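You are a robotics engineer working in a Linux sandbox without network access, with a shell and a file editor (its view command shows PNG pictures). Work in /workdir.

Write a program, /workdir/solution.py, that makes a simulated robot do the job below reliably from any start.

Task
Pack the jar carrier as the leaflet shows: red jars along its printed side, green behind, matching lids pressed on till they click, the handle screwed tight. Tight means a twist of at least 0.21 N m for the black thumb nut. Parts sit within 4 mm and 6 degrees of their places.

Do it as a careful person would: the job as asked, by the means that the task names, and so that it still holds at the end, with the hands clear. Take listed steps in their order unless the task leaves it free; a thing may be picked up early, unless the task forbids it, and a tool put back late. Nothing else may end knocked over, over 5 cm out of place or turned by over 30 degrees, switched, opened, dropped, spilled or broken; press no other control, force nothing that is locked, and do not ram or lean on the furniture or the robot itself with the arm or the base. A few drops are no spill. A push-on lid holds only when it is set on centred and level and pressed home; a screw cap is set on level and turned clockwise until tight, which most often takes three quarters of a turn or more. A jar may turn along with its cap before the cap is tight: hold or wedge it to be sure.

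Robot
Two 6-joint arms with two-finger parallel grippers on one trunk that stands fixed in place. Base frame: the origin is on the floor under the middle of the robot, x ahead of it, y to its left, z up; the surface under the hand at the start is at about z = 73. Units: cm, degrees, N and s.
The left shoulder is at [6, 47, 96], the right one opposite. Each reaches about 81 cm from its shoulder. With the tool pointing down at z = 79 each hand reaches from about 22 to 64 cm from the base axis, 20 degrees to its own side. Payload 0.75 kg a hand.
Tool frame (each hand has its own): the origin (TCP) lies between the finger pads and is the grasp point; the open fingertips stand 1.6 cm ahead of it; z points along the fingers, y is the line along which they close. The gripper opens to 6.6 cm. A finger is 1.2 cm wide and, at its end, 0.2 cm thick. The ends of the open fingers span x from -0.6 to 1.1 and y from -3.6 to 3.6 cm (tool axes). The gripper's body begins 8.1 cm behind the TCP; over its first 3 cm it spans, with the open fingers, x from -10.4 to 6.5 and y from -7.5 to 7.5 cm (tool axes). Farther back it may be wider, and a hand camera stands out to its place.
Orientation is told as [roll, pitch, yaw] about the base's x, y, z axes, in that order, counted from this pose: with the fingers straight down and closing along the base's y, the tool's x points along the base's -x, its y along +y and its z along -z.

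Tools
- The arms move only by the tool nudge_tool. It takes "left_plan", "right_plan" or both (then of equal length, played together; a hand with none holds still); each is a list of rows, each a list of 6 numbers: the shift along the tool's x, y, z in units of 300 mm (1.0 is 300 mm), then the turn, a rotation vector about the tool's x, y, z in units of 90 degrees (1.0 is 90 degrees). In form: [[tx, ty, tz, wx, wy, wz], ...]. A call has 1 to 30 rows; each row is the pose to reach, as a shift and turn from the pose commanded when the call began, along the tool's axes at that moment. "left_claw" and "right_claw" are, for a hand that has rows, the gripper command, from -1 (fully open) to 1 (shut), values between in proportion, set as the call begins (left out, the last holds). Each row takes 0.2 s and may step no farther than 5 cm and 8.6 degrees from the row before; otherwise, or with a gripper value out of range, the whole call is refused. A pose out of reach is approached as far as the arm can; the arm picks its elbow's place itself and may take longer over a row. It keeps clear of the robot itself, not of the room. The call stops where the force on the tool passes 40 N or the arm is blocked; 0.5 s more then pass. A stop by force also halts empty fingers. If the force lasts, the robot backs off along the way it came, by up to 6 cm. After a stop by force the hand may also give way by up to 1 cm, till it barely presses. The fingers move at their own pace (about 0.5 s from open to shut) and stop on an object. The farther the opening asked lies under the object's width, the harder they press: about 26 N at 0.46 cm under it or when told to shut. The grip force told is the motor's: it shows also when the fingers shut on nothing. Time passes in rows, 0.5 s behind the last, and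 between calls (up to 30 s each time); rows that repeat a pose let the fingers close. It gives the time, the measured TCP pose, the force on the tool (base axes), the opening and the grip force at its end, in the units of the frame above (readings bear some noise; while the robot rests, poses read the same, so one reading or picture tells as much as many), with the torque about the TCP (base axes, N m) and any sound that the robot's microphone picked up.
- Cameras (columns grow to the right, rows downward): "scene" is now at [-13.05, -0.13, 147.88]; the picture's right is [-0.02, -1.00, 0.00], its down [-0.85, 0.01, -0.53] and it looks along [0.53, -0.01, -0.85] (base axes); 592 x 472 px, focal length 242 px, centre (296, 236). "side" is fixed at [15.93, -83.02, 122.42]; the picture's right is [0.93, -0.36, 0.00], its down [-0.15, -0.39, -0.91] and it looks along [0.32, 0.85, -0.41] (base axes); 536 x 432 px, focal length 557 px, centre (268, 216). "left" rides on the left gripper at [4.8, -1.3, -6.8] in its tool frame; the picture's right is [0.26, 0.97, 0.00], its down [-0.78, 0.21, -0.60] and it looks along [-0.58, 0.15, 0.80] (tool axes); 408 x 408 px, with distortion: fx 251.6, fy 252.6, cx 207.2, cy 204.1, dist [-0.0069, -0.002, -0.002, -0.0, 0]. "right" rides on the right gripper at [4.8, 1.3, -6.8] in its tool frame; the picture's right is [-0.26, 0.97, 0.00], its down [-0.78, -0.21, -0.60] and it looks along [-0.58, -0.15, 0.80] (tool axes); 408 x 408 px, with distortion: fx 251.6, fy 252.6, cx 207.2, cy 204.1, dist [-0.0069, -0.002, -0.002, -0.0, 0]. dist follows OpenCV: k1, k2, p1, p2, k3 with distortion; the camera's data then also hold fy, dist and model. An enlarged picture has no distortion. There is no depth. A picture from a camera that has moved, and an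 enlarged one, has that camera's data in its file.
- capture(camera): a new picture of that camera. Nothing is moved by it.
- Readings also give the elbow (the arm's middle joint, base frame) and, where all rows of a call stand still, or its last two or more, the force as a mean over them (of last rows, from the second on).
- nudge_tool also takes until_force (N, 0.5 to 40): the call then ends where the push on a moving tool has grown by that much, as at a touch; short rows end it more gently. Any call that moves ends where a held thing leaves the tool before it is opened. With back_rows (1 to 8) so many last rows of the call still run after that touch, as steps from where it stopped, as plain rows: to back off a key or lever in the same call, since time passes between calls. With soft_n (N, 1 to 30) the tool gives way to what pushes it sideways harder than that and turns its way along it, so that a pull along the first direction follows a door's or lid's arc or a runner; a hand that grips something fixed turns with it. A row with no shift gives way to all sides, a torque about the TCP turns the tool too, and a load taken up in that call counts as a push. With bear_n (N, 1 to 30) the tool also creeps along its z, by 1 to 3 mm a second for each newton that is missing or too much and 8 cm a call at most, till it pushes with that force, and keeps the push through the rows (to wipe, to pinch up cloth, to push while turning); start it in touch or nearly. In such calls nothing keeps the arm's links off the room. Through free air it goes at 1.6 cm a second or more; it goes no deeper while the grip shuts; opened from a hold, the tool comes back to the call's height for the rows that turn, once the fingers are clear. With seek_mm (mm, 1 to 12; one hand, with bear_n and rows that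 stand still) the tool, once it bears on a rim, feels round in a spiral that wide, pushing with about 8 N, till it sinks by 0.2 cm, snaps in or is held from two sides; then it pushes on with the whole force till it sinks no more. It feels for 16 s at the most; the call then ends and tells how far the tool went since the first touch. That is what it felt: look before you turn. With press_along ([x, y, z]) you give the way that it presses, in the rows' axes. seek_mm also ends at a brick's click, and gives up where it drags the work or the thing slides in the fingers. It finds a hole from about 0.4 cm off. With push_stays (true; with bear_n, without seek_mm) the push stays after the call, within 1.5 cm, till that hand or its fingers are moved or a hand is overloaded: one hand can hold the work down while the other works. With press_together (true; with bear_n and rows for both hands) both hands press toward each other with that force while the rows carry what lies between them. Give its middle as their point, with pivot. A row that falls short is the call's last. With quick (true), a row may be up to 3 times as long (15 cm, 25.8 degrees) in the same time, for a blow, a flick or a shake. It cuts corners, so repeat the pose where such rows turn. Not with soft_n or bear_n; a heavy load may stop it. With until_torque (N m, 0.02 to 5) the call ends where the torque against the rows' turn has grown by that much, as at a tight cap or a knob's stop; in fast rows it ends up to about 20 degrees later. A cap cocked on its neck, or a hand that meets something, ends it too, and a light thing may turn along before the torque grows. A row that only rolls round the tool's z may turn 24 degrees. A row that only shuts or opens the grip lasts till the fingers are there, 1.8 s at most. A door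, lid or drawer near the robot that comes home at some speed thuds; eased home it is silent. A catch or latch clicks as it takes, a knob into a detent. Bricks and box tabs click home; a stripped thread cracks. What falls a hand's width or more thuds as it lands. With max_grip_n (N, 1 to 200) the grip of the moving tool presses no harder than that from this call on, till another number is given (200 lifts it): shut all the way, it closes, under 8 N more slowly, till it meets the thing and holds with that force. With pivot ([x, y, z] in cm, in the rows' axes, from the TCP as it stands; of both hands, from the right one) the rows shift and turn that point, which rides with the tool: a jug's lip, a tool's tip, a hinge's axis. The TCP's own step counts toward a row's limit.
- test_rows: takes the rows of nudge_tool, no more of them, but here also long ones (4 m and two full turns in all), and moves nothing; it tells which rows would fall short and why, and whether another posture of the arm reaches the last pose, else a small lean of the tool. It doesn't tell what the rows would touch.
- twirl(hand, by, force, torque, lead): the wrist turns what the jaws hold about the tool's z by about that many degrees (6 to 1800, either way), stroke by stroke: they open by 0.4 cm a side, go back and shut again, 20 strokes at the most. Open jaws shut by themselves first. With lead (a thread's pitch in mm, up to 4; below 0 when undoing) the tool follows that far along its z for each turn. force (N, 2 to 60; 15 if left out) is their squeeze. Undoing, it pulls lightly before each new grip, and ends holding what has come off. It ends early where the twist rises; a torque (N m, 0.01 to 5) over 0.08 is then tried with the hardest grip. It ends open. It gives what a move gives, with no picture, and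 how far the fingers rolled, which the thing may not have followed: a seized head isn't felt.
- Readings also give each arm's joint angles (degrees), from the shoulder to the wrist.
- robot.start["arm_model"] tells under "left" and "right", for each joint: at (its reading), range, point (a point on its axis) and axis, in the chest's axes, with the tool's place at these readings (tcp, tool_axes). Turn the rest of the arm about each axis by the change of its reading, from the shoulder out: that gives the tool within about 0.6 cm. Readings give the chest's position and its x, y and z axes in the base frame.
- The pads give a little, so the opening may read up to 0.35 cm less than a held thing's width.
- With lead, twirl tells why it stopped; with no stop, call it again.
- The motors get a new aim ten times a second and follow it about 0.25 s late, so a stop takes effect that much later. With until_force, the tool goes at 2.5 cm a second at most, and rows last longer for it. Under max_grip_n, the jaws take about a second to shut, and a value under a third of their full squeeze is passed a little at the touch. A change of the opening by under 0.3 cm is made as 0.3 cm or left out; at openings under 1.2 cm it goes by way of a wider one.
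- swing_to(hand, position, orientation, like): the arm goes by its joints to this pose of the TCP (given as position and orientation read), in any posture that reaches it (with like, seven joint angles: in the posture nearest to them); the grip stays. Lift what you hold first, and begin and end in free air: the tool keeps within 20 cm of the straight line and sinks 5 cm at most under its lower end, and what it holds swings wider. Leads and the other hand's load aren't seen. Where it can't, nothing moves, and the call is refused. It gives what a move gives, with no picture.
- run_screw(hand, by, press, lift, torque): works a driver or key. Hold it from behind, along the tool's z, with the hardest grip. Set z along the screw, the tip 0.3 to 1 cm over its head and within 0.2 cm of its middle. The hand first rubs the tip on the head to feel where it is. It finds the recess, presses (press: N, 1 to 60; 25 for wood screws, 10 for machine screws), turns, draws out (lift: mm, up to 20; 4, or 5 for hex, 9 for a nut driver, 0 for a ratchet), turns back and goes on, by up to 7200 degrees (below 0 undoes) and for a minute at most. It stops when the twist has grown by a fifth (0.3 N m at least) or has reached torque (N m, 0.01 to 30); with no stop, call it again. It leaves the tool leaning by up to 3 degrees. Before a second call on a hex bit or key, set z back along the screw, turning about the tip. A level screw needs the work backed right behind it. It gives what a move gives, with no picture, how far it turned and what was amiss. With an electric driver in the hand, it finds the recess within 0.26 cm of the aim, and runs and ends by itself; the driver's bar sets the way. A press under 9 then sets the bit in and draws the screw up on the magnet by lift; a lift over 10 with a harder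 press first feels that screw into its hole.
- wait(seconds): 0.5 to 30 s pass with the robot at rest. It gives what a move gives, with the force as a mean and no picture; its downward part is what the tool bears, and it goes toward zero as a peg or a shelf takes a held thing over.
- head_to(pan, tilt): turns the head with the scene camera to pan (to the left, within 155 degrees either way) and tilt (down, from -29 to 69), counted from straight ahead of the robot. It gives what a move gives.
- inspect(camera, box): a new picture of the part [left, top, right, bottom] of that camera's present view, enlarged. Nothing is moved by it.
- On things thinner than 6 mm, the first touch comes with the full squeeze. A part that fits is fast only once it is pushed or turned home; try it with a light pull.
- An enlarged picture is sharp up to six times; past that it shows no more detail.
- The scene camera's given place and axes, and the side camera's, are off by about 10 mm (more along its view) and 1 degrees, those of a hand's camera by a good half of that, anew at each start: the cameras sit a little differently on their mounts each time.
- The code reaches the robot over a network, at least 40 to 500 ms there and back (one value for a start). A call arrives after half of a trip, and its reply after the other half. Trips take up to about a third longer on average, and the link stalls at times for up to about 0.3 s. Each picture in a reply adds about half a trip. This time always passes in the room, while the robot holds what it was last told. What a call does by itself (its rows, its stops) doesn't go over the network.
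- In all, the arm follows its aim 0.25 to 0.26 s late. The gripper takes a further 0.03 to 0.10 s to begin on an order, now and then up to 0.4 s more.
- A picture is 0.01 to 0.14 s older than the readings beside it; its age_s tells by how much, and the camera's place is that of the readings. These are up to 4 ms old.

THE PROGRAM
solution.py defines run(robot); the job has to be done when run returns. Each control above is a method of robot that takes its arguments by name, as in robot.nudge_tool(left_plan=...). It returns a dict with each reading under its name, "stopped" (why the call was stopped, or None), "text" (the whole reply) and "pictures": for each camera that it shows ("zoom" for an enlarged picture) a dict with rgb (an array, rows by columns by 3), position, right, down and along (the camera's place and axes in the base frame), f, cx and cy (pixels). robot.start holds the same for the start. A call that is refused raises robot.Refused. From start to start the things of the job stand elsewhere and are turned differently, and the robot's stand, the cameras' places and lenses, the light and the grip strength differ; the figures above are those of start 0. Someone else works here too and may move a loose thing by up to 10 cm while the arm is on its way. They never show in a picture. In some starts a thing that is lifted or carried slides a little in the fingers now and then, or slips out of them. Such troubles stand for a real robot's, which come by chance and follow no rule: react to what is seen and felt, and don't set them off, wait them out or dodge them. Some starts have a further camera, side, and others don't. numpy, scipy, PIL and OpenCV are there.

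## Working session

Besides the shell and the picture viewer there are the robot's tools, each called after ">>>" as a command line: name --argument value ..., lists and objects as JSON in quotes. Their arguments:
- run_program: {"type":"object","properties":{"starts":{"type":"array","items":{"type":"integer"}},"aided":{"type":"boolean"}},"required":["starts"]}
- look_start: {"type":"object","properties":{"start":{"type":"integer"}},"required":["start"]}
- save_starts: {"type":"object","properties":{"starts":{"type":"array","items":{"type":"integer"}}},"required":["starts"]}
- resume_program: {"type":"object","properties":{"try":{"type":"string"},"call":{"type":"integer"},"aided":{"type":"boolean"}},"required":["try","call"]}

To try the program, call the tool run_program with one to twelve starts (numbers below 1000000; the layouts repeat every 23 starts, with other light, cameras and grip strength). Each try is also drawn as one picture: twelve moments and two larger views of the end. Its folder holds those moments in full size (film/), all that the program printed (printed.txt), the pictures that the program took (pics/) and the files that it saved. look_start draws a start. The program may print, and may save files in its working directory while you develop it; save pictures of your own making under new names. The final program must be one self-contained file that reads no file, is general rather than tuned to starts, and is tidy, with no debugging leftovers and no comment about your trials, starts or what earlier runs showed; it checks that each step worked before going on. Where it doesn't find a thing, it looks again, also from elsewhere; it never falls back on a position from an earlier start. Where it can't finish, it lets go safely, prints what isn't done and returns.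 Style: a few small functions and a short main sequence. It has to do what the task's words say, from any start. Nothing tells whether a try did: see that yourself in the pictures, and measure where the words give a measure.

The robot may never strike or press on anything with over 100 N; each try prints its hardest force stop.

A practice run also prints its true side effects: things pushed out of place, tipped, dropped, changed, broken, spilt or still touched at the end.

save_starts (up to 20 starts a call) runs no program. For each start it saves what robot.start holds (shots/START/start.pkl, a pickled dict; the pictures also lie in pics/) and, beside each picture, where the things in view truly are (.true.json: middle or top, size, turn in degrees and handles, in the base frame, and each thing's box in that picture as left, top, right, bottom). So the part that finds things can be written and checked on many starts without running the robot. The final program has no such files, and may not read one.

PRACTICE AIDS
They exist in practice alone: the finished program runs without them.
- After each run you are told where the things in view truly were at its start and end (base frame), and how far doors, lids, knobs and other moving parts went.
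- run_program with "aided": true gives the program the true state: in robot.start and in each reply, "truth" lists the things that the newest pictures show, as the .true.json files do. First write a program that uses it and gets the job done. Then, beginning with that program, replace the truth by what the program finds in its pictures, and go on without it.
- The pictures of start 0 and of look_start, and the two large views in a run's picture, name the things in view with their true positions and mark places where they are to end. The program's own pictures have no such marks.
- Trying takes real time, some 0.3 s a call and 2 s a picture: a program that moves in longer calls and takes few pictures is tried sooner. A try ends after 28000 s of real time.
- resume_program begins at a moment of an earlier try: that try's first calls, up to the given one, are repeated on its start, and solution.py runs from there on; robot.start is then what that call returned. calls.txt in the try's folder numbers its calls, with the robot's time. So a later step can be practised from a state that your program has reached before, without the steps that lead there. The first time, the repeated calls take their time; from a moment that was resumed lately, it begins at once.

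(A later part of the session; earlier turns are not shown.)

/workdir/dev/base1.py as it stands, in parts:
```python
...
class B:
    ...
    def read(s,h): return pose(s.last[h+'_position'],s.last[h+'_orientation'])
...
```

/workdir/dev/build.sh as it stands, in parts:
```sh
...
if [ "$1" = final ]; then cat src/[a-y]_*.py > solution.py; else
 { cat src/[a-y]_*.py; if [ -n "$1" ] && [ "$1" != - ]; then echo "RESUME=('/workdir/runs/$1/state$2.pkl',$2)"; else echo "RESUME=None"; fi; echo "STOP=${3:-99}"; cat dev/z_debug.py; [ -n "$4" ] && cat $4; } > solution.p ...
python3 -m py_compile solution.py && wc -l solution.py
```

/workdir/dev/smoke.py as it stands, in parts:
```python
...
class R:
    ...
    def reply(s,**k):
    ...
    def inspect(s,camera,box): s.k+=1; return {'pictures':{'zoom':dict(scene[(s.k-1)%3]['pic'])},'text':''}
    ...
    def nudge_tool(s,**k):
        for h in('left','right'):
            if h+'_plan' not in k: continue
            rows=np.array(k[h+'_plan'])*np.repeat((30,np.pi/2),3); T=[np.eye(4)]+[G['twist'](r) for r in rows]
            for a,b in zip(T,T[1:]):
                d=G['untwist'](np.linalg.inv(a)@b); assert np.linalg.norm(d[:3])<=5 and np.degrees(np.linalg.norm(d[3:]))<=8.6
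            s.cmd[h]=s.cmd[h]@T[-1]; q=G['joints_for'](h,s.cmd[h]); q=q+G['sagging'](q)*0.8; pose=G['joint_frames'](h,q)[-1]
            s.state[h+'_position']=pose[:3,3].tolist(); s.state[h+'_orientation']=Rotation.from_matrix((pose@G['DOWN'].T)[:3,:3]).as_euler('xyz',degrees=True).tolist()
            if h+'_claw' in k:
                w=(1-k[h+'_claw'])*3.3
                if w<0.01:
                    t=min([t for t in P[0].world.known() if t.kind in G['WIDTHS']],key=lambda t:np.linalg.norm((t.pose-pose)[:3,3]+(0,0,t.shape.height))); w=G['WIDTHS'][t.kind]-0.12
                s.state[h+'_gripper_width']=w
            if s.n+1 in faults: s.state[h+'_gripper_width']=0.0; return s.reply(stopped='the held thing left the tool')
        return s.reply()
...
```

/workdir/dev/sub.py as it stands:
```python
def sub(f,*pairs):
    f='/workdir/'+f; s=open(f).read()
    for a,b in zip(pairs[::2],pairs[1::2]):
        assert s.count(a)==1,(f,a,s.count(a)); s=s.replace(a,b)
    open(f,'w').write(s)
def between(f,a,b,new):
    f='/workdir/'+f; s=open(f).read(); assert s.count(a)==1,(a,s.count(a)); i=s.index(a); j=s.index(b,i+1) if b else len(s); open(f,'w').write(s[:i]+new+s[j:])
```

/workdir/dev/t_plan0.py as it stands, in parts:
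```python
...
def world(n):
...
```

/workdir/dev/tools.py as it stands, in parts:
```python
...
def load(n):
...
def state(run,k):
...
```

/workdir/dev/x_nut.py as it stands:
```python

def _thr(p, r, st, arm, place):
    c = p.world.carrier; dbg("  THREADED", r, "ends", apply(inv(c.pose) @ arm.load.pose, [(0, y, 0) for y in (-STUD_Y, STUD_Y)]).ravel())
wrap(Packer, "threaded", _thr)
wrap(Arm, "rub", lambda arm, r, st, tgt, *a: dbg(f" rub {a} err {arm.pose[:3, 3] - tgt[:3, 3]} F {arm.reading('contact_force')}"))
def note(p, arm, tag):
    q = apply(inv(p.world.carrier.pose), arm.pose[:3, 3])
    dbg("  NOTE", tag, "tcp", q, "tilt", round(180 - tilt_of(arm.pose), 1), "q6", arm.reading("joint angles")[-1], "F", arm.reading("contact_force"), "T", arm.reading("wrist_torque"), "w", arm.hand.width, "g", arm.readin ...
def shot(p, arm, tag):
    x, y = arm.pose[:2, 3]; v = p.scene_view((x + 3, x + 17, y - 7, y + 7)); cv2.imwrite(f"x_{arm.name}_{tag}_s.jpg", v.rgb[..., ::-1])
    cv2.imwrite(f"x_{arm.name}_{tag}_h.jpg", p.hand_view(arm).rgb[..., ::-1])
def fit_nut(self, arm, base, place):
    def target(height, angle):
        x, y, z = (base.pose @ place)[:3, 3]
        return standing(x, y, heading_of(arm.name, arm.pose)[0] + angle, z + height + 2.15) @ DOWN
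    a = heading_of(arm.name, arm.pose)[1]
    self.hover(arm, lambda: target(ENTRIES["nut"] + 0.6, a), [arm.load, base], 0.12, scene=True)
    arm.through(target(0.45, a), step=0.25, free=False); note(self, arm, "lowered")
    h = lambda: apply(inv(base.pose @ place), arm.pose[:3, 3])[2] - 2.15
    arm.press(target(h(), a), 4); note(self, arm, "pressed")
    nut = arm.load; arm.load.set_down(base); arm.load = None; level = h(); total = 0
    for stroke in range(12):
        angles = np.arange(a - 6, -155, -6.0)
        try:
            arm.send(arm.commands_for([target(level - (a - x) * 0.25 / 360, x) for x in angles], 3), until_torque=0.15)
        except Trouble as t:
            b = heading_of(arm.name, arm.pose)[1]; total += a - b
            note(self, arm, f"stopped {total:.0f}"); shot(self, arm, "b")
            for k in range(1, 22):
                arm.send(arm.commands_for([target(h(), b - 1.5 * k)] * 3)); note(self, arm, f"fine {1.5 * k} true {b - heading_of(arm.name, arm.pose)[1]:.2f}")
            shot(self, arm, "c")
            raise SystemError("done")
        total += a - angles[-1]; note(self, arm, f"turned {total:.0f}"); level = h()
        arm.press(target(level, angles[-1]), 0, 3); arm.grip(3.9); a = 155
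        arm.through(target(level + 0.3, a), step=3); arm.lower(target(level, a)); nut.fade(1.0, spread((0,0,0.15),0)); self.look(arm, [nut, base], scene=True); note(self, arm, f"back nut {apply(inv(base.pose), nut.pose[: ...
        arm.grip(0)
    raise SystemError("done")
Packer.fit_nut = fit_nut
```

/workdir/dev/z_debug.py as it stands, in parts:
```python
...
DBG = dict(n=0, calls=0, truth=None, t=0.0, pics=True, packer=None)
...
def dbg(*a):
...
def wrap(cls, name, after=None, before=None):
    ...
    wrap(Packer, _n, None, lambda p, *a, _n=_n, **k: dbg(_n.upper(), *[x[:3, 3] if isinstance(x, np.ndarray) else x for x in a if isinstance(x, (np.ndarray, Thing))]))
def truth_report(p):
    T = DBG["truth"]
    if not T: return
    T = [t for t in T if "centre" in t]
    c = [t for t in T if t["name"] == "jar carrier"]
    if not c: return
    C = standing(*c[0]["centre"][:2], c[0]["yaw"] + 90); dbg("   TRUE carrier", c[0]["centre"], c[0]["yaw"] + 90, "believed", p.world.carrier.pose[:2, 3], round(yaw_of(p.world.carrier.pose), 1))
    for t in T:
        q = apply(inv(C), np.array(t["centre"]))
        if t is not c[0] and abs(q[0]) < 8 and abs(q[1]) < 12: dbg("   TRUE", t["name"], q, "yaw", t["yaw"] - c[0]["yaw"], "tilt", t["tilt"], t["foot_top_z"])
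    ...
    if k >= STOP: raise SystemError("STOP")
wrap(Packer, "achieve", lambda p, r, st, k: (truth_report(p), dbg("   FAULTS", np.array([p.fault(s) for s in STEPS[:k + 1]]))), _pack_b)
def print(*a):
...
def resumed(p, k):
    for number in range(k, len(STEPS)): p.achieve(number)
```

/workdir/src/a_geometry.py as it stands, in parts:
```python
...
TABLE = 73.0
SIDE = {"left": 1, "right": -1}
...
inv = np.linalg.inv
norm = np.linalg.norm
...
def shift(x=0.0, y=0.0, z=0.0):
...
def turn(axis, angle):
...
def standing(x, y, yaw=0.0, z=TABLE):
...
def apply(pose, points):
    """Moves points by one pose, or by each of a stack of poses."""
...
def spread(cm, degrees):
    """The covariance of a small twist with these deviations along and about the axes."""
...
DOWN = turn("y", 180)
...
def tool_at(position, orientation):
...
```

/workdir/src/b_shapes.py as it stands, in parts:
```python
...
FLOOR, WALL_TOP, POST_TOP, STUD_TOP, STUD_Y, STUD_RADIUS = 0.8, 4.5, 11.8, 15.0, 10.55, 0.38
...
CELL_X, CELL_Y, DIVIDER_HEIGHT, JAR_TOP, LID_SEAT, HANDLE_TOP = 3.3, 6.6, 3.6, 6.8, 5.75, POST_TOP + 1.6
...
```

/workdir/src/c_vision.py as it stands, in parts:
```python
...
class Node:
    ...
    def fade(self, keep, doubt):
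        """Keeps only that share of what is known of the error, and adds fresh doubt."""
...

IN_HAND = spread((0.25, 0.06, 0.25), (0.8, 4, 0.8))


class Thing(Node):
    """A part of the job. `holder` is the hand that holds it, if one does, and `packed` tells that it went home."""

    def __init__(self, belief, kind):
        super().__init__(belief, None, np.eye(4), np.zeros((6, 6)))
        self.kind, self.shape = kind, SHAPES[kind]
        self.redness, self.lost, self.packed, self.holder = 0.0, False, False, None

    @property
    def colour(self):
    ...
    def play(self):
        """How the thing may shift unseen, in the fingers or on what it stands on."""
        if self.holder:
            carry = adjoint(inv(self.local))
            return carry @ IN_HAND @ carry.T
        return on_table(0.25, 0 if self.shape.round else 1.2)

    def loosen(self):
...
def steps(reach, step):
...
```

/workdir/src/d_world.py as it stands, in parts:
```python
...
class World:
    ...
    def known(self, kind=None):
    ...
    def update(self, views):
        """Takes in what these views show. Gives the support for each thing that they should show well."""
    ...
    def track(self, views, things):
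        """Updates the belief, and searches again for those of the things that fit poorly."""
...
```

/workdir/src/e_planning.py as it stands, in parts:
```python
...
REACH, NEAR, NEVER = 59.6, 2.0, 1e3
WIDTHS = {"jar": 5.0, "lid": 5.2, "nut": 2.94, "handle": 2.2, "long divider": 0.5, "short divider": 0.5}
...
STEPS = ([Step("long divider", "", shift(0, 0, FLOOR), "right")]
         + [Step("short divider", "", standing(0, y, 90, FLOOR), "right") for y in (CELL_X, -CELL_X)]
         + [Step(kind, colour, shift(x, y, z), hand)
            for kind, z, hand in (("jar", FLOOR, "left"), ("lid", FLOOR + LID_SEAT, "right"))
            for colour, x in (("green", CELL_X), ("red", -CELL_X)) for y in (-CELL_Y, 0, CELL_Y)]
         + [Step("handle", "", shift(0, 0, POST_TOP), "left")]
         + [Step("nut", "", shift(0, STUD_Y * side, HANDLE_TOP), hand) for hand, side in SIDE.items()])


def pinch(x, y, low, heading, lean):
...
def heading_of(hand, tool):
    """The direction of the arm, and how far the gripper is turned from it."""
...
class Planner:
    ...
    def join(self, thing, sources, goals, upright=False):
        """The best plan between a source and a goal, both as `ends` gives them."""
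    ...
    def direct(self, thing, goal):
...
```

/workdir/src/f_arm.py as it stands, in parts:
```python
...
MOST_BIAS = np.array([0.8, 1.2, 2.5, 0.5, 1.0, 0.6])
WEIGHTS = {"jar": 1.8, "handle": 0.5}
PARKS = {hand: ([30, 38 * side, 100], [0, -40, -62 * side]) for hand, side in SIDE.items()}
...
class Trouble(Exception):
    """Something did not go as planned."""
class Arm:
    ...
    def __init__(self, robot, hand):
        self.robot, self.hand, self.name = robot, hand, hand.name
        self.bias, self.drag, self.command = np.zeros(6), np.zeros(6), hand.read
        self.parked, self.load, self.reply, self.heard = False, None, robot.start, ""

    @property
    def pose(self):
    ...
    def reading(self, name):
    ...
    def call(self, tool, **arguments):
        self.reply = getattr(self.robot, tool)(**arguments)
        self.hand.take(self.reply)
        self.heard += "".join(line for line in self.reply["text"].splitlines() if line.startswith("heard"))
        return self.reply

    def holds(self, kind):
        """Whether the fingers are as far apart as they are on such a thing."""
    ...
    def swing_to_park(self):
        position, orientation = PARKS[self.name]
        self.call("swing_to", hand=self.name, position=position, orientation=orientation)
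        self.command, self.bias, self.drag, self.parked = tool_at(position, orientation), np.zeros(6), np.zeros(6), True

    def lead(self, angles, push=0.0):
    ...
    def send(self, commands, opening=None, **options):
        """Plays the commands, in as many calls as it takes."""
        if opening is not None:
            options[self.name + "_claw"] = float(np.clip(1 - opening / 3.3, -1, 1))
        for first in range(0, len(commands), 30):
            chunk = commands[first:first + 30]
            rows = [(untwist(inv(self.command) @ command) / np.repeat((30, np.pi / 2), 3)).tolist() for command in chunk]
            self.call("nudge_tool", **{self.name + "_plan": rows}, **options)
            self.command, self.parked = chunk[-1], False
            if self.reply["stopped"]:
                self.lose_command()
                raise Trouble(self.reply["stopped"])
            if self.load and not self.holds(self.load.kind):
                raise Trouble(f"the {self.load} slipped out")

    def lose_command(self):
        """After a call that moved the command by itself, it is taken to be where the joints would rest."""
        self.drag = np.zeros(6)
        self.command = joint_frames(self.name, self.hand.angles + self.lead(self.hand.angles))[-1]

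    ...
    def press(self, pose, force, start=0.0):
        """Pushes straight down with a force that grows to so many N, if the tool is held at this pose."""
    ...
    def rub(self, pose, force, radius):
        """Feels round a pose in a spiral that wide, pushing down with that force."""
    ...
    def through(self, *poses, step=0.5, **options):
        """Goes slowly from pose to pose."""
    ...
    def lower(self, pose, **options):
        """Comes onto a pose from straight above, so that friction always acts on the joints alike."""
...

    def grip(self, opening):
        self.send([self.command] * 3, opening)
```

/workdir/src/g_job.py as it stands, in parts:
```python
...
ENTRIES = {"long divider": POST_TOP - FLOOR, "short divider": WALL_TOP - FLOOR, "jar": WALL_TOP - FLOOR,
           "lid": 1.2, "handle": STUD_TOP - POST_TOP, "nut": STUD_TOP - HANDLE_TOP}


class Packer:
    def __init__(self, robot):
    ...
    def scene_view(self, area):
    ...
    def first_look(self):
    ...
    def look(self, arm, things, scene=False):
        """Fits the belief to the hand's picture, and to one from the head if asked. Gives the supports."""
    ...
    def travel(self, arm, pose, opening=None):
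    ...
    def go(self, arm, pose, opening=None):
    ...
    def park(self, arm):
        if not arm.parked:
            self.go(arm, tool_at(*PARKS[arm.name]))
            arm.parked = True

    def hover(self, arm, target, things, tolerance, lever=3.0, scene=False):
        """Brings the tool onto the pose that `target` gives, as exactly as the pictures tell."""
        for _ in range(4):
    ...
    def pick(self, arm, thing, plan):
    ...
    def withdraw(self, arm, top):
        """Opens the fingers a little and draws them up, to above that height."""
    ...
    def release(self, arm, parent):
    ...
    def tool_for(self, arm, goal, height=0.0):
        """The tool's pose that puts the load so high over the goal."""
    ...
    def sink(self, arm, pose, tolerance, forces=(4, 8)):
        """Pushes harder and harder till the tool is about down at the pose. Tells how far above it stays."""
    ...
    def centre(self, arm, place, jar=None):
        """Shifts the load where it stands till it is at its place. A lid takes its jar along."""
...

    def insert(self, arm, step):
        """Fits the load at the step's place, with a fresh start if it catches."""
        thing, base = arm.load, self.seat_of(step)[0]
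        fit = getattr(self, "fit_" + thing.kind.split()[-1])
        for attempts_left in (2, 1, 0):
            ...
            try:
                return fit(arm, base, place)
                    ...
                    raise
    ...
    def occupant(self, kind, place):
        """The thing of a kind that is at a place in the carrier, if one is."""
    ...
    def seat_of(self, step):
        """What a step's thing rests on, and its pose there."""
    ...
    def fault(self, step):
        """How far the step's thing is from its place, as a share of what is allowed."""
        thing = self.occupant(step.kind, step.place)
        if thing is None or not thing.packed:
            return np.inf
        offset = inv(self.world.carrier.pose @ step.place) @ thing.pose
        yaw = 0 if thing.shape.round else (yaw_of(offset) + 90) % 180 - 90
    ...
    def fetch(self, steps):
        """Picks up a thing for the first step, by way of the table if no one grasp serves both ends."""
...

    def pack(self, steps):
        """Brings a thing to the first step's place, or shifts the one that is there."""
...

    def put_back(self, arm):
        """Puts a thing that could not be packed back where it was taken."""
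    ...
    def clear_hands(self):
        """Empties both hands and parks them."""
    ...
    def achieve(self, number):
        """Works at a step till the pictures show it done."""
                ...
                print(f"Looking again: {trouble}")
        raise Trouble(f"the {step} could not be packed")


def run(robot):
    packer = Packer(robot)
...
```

```bash
cd /workdir; python3 - <<'E'
exec(open('dev/sub.py').read())
sub('src/f_arm.py',
'''        self.parked, self.load, self.reply, self.heard = False, None, robot.start, ""
''','''        self.parked, self.adrift, self.load, self.reply, self.heard = False, True, None, robot.start, ""
''',
'''        self.reply = getattr(self.robot, tool)(**arguments)
''','''        try:
            self.reply = getattr(self.robot, tool)(**arguments)
        except self.robot.Refused as refusal:
            raise Trouble(f"a move was refused: {refusal}") from refusal
''',
'''        self.command, self.bias, self.drag, self.parked = tool_at(position, orientation), np.zeros(6), np.zeros(6), True
''','''        self.command, self.drag, self.parked, self.adrift = tool_at(position, orientation), np.zeros(6), True, False
''',
'''        """Plays the commands, in as many calls as it takes."""
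''','''        """Plays the commands, in as many calls as it takes. Tells whether they ended on a torque that was asked."""
''',
'''                self.lose_command()
                raise Trouble(self.reply["stopped"])
            if self.load and not self.holds(self.load.kind):
                raise Trouble(f"the {self.load} slipped out")
''','''                self.lose_command()
                if "until_torque" in options and "torque" in self.reply["stopped"]:
                    return True
                raise Trouble(self.reply["stopped"])
            if self.load and not self.holds(self.load.kind):
                raise Trouble(f"the {self.load} slipped out")
        return False
''',
'''        self.drag = np.zeros(6)
        self.command = joint''','''        self.drag, self.adrift = np.zeros(6), True
        self.command = joint''',
'''    def grip(self, opening):
''','''    def roll(self, angle, step=23.0, **options):
        """Turns the last joint alone, clockwise for a tool that points down."""
        angles = np.linspace(0, angle, int(abs(angle) / step) + 2)
        return self.send([self.command @ turn("z", value) for value in np.r_[angles[1:], angle, angle]], **options)

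    def screw(self, step):
        """Turns what is gripped as far as the wrist goes or till it binds. Tells the greatest twist that was read."""
        twists = [0.0]
        if self.roll(WRIST_TURN - self.hand.angles[5], step, until_torque=0.15):
            while len(twists) < 6 and max(twists) < 0.37:
                self.roll(2.0)
                twists.append(self.reading("wrist_torque")[2])
        return max(twists)

    def grip(self, opening):
''',
'WEIGHTS = {','WRIST_TURN = 158.0\nWEIGHTS = {')
sub('src/c_vision.py','''`holder` is the hand that holds it, if one does, and `packed` tells that it went home."""''','''`holder` is the hand that holds it, if one does, `packed` tells that it was put in,
    and `twist` is the greatest twist that it bore."""''',
'self.redness, self.lost, self.packed, self.holder = 0.0, False, False, None','self.redness, self.twist, self.lost, self.packed, self.holder = 0.0, 0.0, False, False, None',
'''            return carry @ IN_HAND @ carry.T
''','''            return carry @ (NUT_IN_HAND if self.kind == "nut" else IN_HAND) @ carry.T
''','''IN_HAND = spread((0.25, 0.06, 0.25), (0.8, 4, 0.8))
''','''IN_HAND = spread((0.25, 0.06, 0.25), (0.8, 4, 0.8))
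NUT_IN_HAND = spread((0.25, 0.06, 0.25), (0.5, 1, 0.5))
''')
sub('src/g_job.py',
'''"nut": STUD_TOP - HANDLE_TOP}
''','''"nut": STUD_TOP - HANDLE_TOP}
THREAD, PITCH, NUT_GRASP = 0.8, 0.125, 2.2
TIGHT, WRIST_FRICTION = 0.21, 0.09
''',
'''            self.go(arm, tool_at(*PARKS[arm.name]))
            arm.parked = True
''','''            self.go(arm, tool_at(*PARKS[arm.name]))
            arm.parked = True
        if arm.adrift:
            arm.swing_to_park()
''',
'''    def insert(self, arm, step):''','''    def fit_nut(self, arm, base, place):
        """Slides a nut down its stud to where the thread begins."""
        def target(height):
            return self.tool_for(arm, base.pose @ place, height)

        self.hover(arm, lambda: target(ENTRIES["nut"] + 0.6), [arm.load, base], 0.12, scene=True)
        arm.lower(target(ENTRIES["nut"] - 0.3), free=False)
        for radius in (0, 0.35):
            if radius:
                arm.rub(target(ENTRIES["nut"]), 4, radius)
            arm.through(target(THREAD - 0.1), step=0.25, free=False)
            if self.sink(arm, target(THREAD), 0.15, (4,)) < 0.35:
                return arm.press(arm.pose, 1.5, 1.5)
        raise Trouble("the nut did not find its stud")

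    def over_nut(self, arm, nut, step, twisted, height=0.0):
        """The upright tool on the stud's axis, so high over its grip on the nut and so far turned from the arm."""
        tool = standing(*(self.world.carrier.pose @ step.place)[:2, 3], 0, nut.pose[2, 3] + NUT_GRASP + height)
        return tool @ turn("z", heading_of(arm.name, tool @ DOWN)[0] + twisted) @ DOWN

    def tighten(self, nut, step):
        """Turns a nut that sits on its stud, stroke by stroke, till it is tight."""
        arm, carrier = self.arms[step.hand], self.world.carrier
        self.travel(arm, self.over_nut(arm, nut, step, 0, 2.5), WIDTHS["nut"] + 1.0)
        for _ in range(12):
            arm.roll(-WRIST_TURN - arm.hand.angles[5])
            twisted = heading_of(arm.name, arm.pose)[1]
            nut.fade(1.0, spread((0, 0, 0.08), 0))
            self.hover(arm, lambda: self.over_nut(arm, nut, step, twisted), [nut, carrier], 0.22)
            arm.grip(0)
            if not arm.holds("nut"):
                raise Trouble("the fingers did not close on the nut")
            height, start = (nut.pose - carrier.pose @ step.place)[2, 3], arm.hand.angles[5]
            if height > THREAD - 0.2:
                arm.press(arm.pose, 3)
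            nut.twist = arm.screw(23 if height > 0.24 else 7) - WRIST_FRICTION
            nut.base = shift(0, 0, -min(height, PITCH * (arm.hand.angles[5] - start) / 360)) @ nut.base
            if nut.twist > TIGHT:
                break
            arm.grip(WIDTHS["nut"] + 1.0)
        self.withdraw(arm, nut.pose[2, 3] + nut.shape.height)
        arm.roll(-arm.hand.angles[5])
        self.look(arm, [nut, carrier], scene=True)

    def insert(self, arm, step):''',
'''        if thing is None or not thing.packed:
            return np.inf
''','''        if thing is None or not thing.packed or step.kind == "nut" and thing.twist < TIGHT:
            return np.inf
''')
between('src/g_job.py','    def pack(self, steps):','    def put_back(','''    def place(self, steps):
        """Brings a thing to the first step's place."""
        step = steps[0]
        arm = self.fetch(steps)
        self.insert(arm, step)
        arm.load.packed = True
        self.settle(arm, step)

    def adjust(self, thing, step):
        """Shifts a thing that sits badly at its place."""
        plan = self.planner.direct(thing, thing.pose)
        if plan.cost >= NEVER:
            raise Trouble(f"the {thing} sits badly and is out of reach")
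        self.pick(self.arms[plan.hand], thing, plan)
        self.settle(self.arms[plan.hand], step)

    def settle(self, arm, step):
        base = self.seat_of(step)[0]
        if step.kind in ("short divider", "jar", "lid"):
            self.centre(arm, step.place, base if step.kind == "lid" else None)
        self.release(arm, base)

    def pack(self, steps):
        """Does what the first step still needs."""
        step = steps[0]
        thing = self.occupant(step.kind, step.place)
        if not thing or not thing.packed:
            self.place(steps)
        elif step.kind != "nut":
            self.adjust(thing, step)
        if step.kind == "nut" and self.occupant("nut", step.place):
            self.tighten(self.occupant("nut", step.place), step)

''')
between('src/g_job.py','def run(robot):',None,'''    def inspect(self, numbers):
        """Looks at the carrier with the hands out of the way. Gives those of the steps that are not done."""
        self.clear_hands()
        x, y = self.world.carrier.pose[:2, 3]
        packed = [thing for thing in self.world.known() if thing.packed]
        for thing in packed:
            thing.loosen()
        self.world.track([self.scene_view((x - 10, x + 16, y - 16, y + 16))], packed)
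        return [number for number in numbers if self.fault(STEPS[number]) > 0.9]


def run(robot):
    packer = Packer(robot)
    try:
        packer.first_look()
        for stage in STAGES:
            for number in stage:
                packer.achieve(number)
            for number in packer.inspect(stage):
                packer.achieve(number)
        undone = packer.inspect(range(len(STEPS)))
    except Trouble as trouble:
        print(f"Giving up: {trouble}")
        with contextlib.suppress(Trouble):
            packer.clear_hands()
        undone = [number for number, step in enumerate(STEPS) if packer.fault(step) > 0.9]
    print("Not done: " + ", ".join(str(STEPS[number]) for number in undone) if undone else "The carrier is packed.")
''')
s=open('src/g_job.py').read().replace('could not be packed")\n\n\n    def inspect','could not be packed")\n\n    def inspect'); open('src/g_job.py','w').write(s)
sub('src/e_planning.py','''for hand, side in SIDE.items()])
''','''for hand, side in SIDE.items()])
STAGES = (range(0, 3), range(3, 9), range(9, 15), range(15, 16), range(16, 18))
''')
sub('dev/z_debug.py','''def truth_report(p):''','''def _thr(p, r, st, arm, place):
    c = p.world.carrier; dbg("  THREADED", r, "ends", apply(inv(c.pose) @ arm.load.pose, [(0, y, 0) for y in (-STUD_Y, STUD_Y)]).ravel())
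wrap(Packer, "threaded", _thr)
wrap(Arm, "rub", lambda arm, r, st, tgt, *a: dbg(f" rub {a} err {arm.pose[:3, 3] - tgt[:3, 3]} F {arm.reading('contact_force')}"))
wrap(Arm, "roll", lambda arm, r, st, *a, **k: dbg(f" roll {np.round(a, 1)} {r} j6 {arm.hand.angles[5]:.1f} z {arm.pose[2, 3] - TABLE:.2f} F {arm.reading('contact_force')} T {arm.reading('wrist_torque')} w {arm.hand.width}"))
wrap(Packer, "over_nut", lambda p, r, st, arm, nut, *a: DBG.update(nut=nut))
wrap(Arm, "screw", lambda arm, r, st, *a: dbg(f" SCREW {a} twist {r} nut z {DBG['nut'].pose[2, 3] - TABLE:.2f}"))
wrap(Packer, "inspect", lambda p, r, st, *a: dbg("INSPECT", r, np.array([p.fault(s) for s in STEPS])))
def truth_report(p):''','''    for number in range(k, len(STEPS)): p.achieve(number)''','''    for t in p.world.things: vars(t).setdefault("twist", 0.0)
    for a in p.arms.values(): vars(a).setdefault("adrift", False)
    for stage in STAGES:
        for number in stage:
            if number >= k: p.achieve(number)
        if stage[-1] >= k:
            for number in p.inspect(stage): p.achieve(number)''',
'''(truth_report(p), dbg("   FAULTS"''','''(k in (2, 8, 14, 17) and truth_report(p), dbg("   FAULTS"''')
sub('dev/smoke.py','assert np.linalg.norm(d[:3])<=5 and np.degrees(np.linalg.norm(d[3:]))<=8.6','assert np.linalg.norm(d[:3])<=5 and np.degrees(np.linalg.norm(d[3:]))<=(24 if np.abs(d[:5]).max()<1e-6 else 8.6)',
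"            if s.n+1 in faults","""            if 'until_torque' in k:
                s.strokes=getattr(s,'strokes',0)+1
                if s.strokes%7==0: s.state[h+'_wrist_torque']=[0,0,0.4]; return s.reply(stopped='the torque grew')
            if s.n+1 in faults""")
E
dev/build.sh - 0 99; python3 dev/smoke.py 9 | tail -4;  dev/build.sh 014_start9 15 99
```

```text
2096 solution.py
Looking again: no loose long divider is to be seen
Giving up: the long divider could not be packed
Not done: long divider, green jar, green jar, green jar, red jar, red jar, red jar, green 
calls 117 sim 110.0 real 28
2096 solution.py
```

```bash
cd /workdir && wc -l src/*.py dev/*.py && cat dev/smoke.py && cat dev/build.sh
```

```text
   117 src/a_geometry.py
   184 src/b_shapes.py
   296 src/c_vision.py
   393 src/d_world.py
   295 src/e_planning.py
   152 src/f_arm.py
   537 src/g_job.py
    28 dev/base0.py
    37 dev/base1.py
    68 dev/calib0.py
    62 dev/calib1.py
    70 dev/finger.py
    33 dev/kin0.py
    25 dev/layouts.py
     3 dev/lib.py
    14 dev/mont.py
    49 dev/smoke.py
     7 dev/sub.py
    30 dev/t_detect.py
    19 dev/t_ground.py
    15 dev/t_hand.py
    10 dev/t_mount.py
    22 dev/t_plan.py
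    23 dev/t_plan0.py
    27 dev/t_sag.py
     9 dev/t_survey.py
    68 dev/tools.py
    93 dev/vis0.py
    38 dev/x_nut.py
    15 dev/x_sysid.py
   120 dev/z_debug.py
  2859 total
# runs solution.py against an ideal mock robot with blind looks; catches plain Python errors
import sys,os,pickle,glob,runpy,numpy as np
from scipy.spatial.transform import Rotation
n=int(sys.argv[1]) if len(sys.argv)>1 else 9; faults=set(map(int,sys.argv[2:]))
L=pickle.load(open(glob.glob(f'/workdir/runs/00[78]_start{n}/log.pkl')[0],'rb'))
os.makedirs('/tmp/smoke',exist_ok=True); os.chdir('/tmp/smoke')
G={'__name__':'sol'}; exec(compile(open('/workdir/solution.py').read(),'solution.py','exec'),G)
E=L['log']; scene=[e for e in E if e['tag'] in('half','all')]; P=[None]
init=G['Packer'].__init__
def _init(s,r): init(s,r); P[0]=s
G['Packer'].__init__=_init
G['Packer'].look=lambda s,arm,things,scene=False:{t:1 for t in things}
def blind(s,step):
    for t in s.dropped: t.lost=False; t.put(s.homes[t][1],t.play(),s.homes[t][0])
    s.dropped=[]
_fault=G['Packer'].fault
G['Packer'].fault=lambda s,step:_fault(s,step)/3
G['Packer'].find_things=blind
class R:
    class Refused(Exception): pass
    def __init__(s): s.start=L['start']; s.state={k:v for k,v in scene[0]['read'].items()}; s.k=0; s.cmd={}; s.n=0; s.near={}
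    def reply(s,**k):
        s.n+=1; return {**s.state,'stopped':None,'text':'heard: snap\nok','time':float(s.n),**k}
    def head_to(s,**k): return s.reply()
    def wait(s,**k): return s.reply()
    def swing_to(s,hand,position,orientation): s.cmd[hand]=G['tool_at'](position,orientation); return s.reply()
    def capture(s,camera):
        e=scene[2] if camera=='scene' else [e for e in E if e['tag']=='park' and e['cam']==camera][0]; return {'pictures':{camera:dict(e['pic'])},'text':''}
    def inspect(s,camera,box): s.k+=1; return {'pictures':{'zoom':dict(scene[(s.k-1)%3]['pic'])},'text':''}
    def twirl(s,hand,**k): s.state[hand+'_gripper_width']=3.8; return s.reply(text='the twist reached 0.3 N m')
    def nudge_tool(s,**k):
        for h in('left','right'):
            if h+'_plan' not in k: continue
            rows=np.array(k[h+'_plan'])*np.repeat((30,np.pi/2),3); T=[np.eye(4)]+[G['twist'](r) for r in rows]
            for a,b in zip(T,T[1:]):
                d=G['untwist'](np.linalg.inv(a)@b); assert np.linalg.norm(d[:3])<=5 and np.degrees(np.linalg.norm(d[3:]))<=(24 if np.abs(d[:5]).max()<1e-6 else 8.6)
            s.cmd[h]=s.cmd[h]@T[-1]; q=G['joints_for'](h,s.cmd[h]); q=q+G['sagging'](q)*0.8; pose=G['joint_frames'](h,q)[-1]
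            s.state[h+'_position']=pose[:3,3].tolist(); s.state[h+'_orientation']=Rotation.from_matrix((pose@G['DOWN'].T)[:3,:3]).as_euler('xyz',degrees=True).tolist()
            if h+'_claw' in k:
                w=(1-k[h+'_claw'])*3.3
                if w<0.01:
                    t=min([t for t in P[0].world.known() if t.kind in G['WIDTHS']],key=lambda t:np.linalg.norm((t.pose-pose)[:3,3]+(0,0,t.shape.height))); w=G['WIDTHS'][t.kind]-0.12
                s.state[h+'_gripper_width']=w
            if 'until_torque' in k:
                s.strokes=getattr(s,'strokes',0)+1
                if s.strokes%7==0: s.state[h+'_wrist_torque']=[0,0,0.4]; return s.reply(stopped='the torque grew')
            if s.n+1 in faults: s.state[h+'_gripper_width']=0.0; return s.reply(stopped='the held thing left the tool')
        return s.reply()
G['run'](R())
#!/bin/bash
# build.sh [final] | build.sh [RESUME-path step [stop [extra file]]]
cd /workdir
if [ "$1" = final ]; then cat src/[a-y]_*.py > solution.py; else
 { cat src/[a-y]_*.py; if [ -n "$1" ] && [ "$1" != - ]; then echo "RESUME=('/workdir/runs/$1/state$2.pkl',$2)"; else echo "RESUME=None"; fi; echo "STOP=${3:-99}"; cat dev/z_debug.py; [ -n "$4" ] && cat $4; } > solution.py; fi
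python3 -m py_compile solution.py && wc -l solution.py
```

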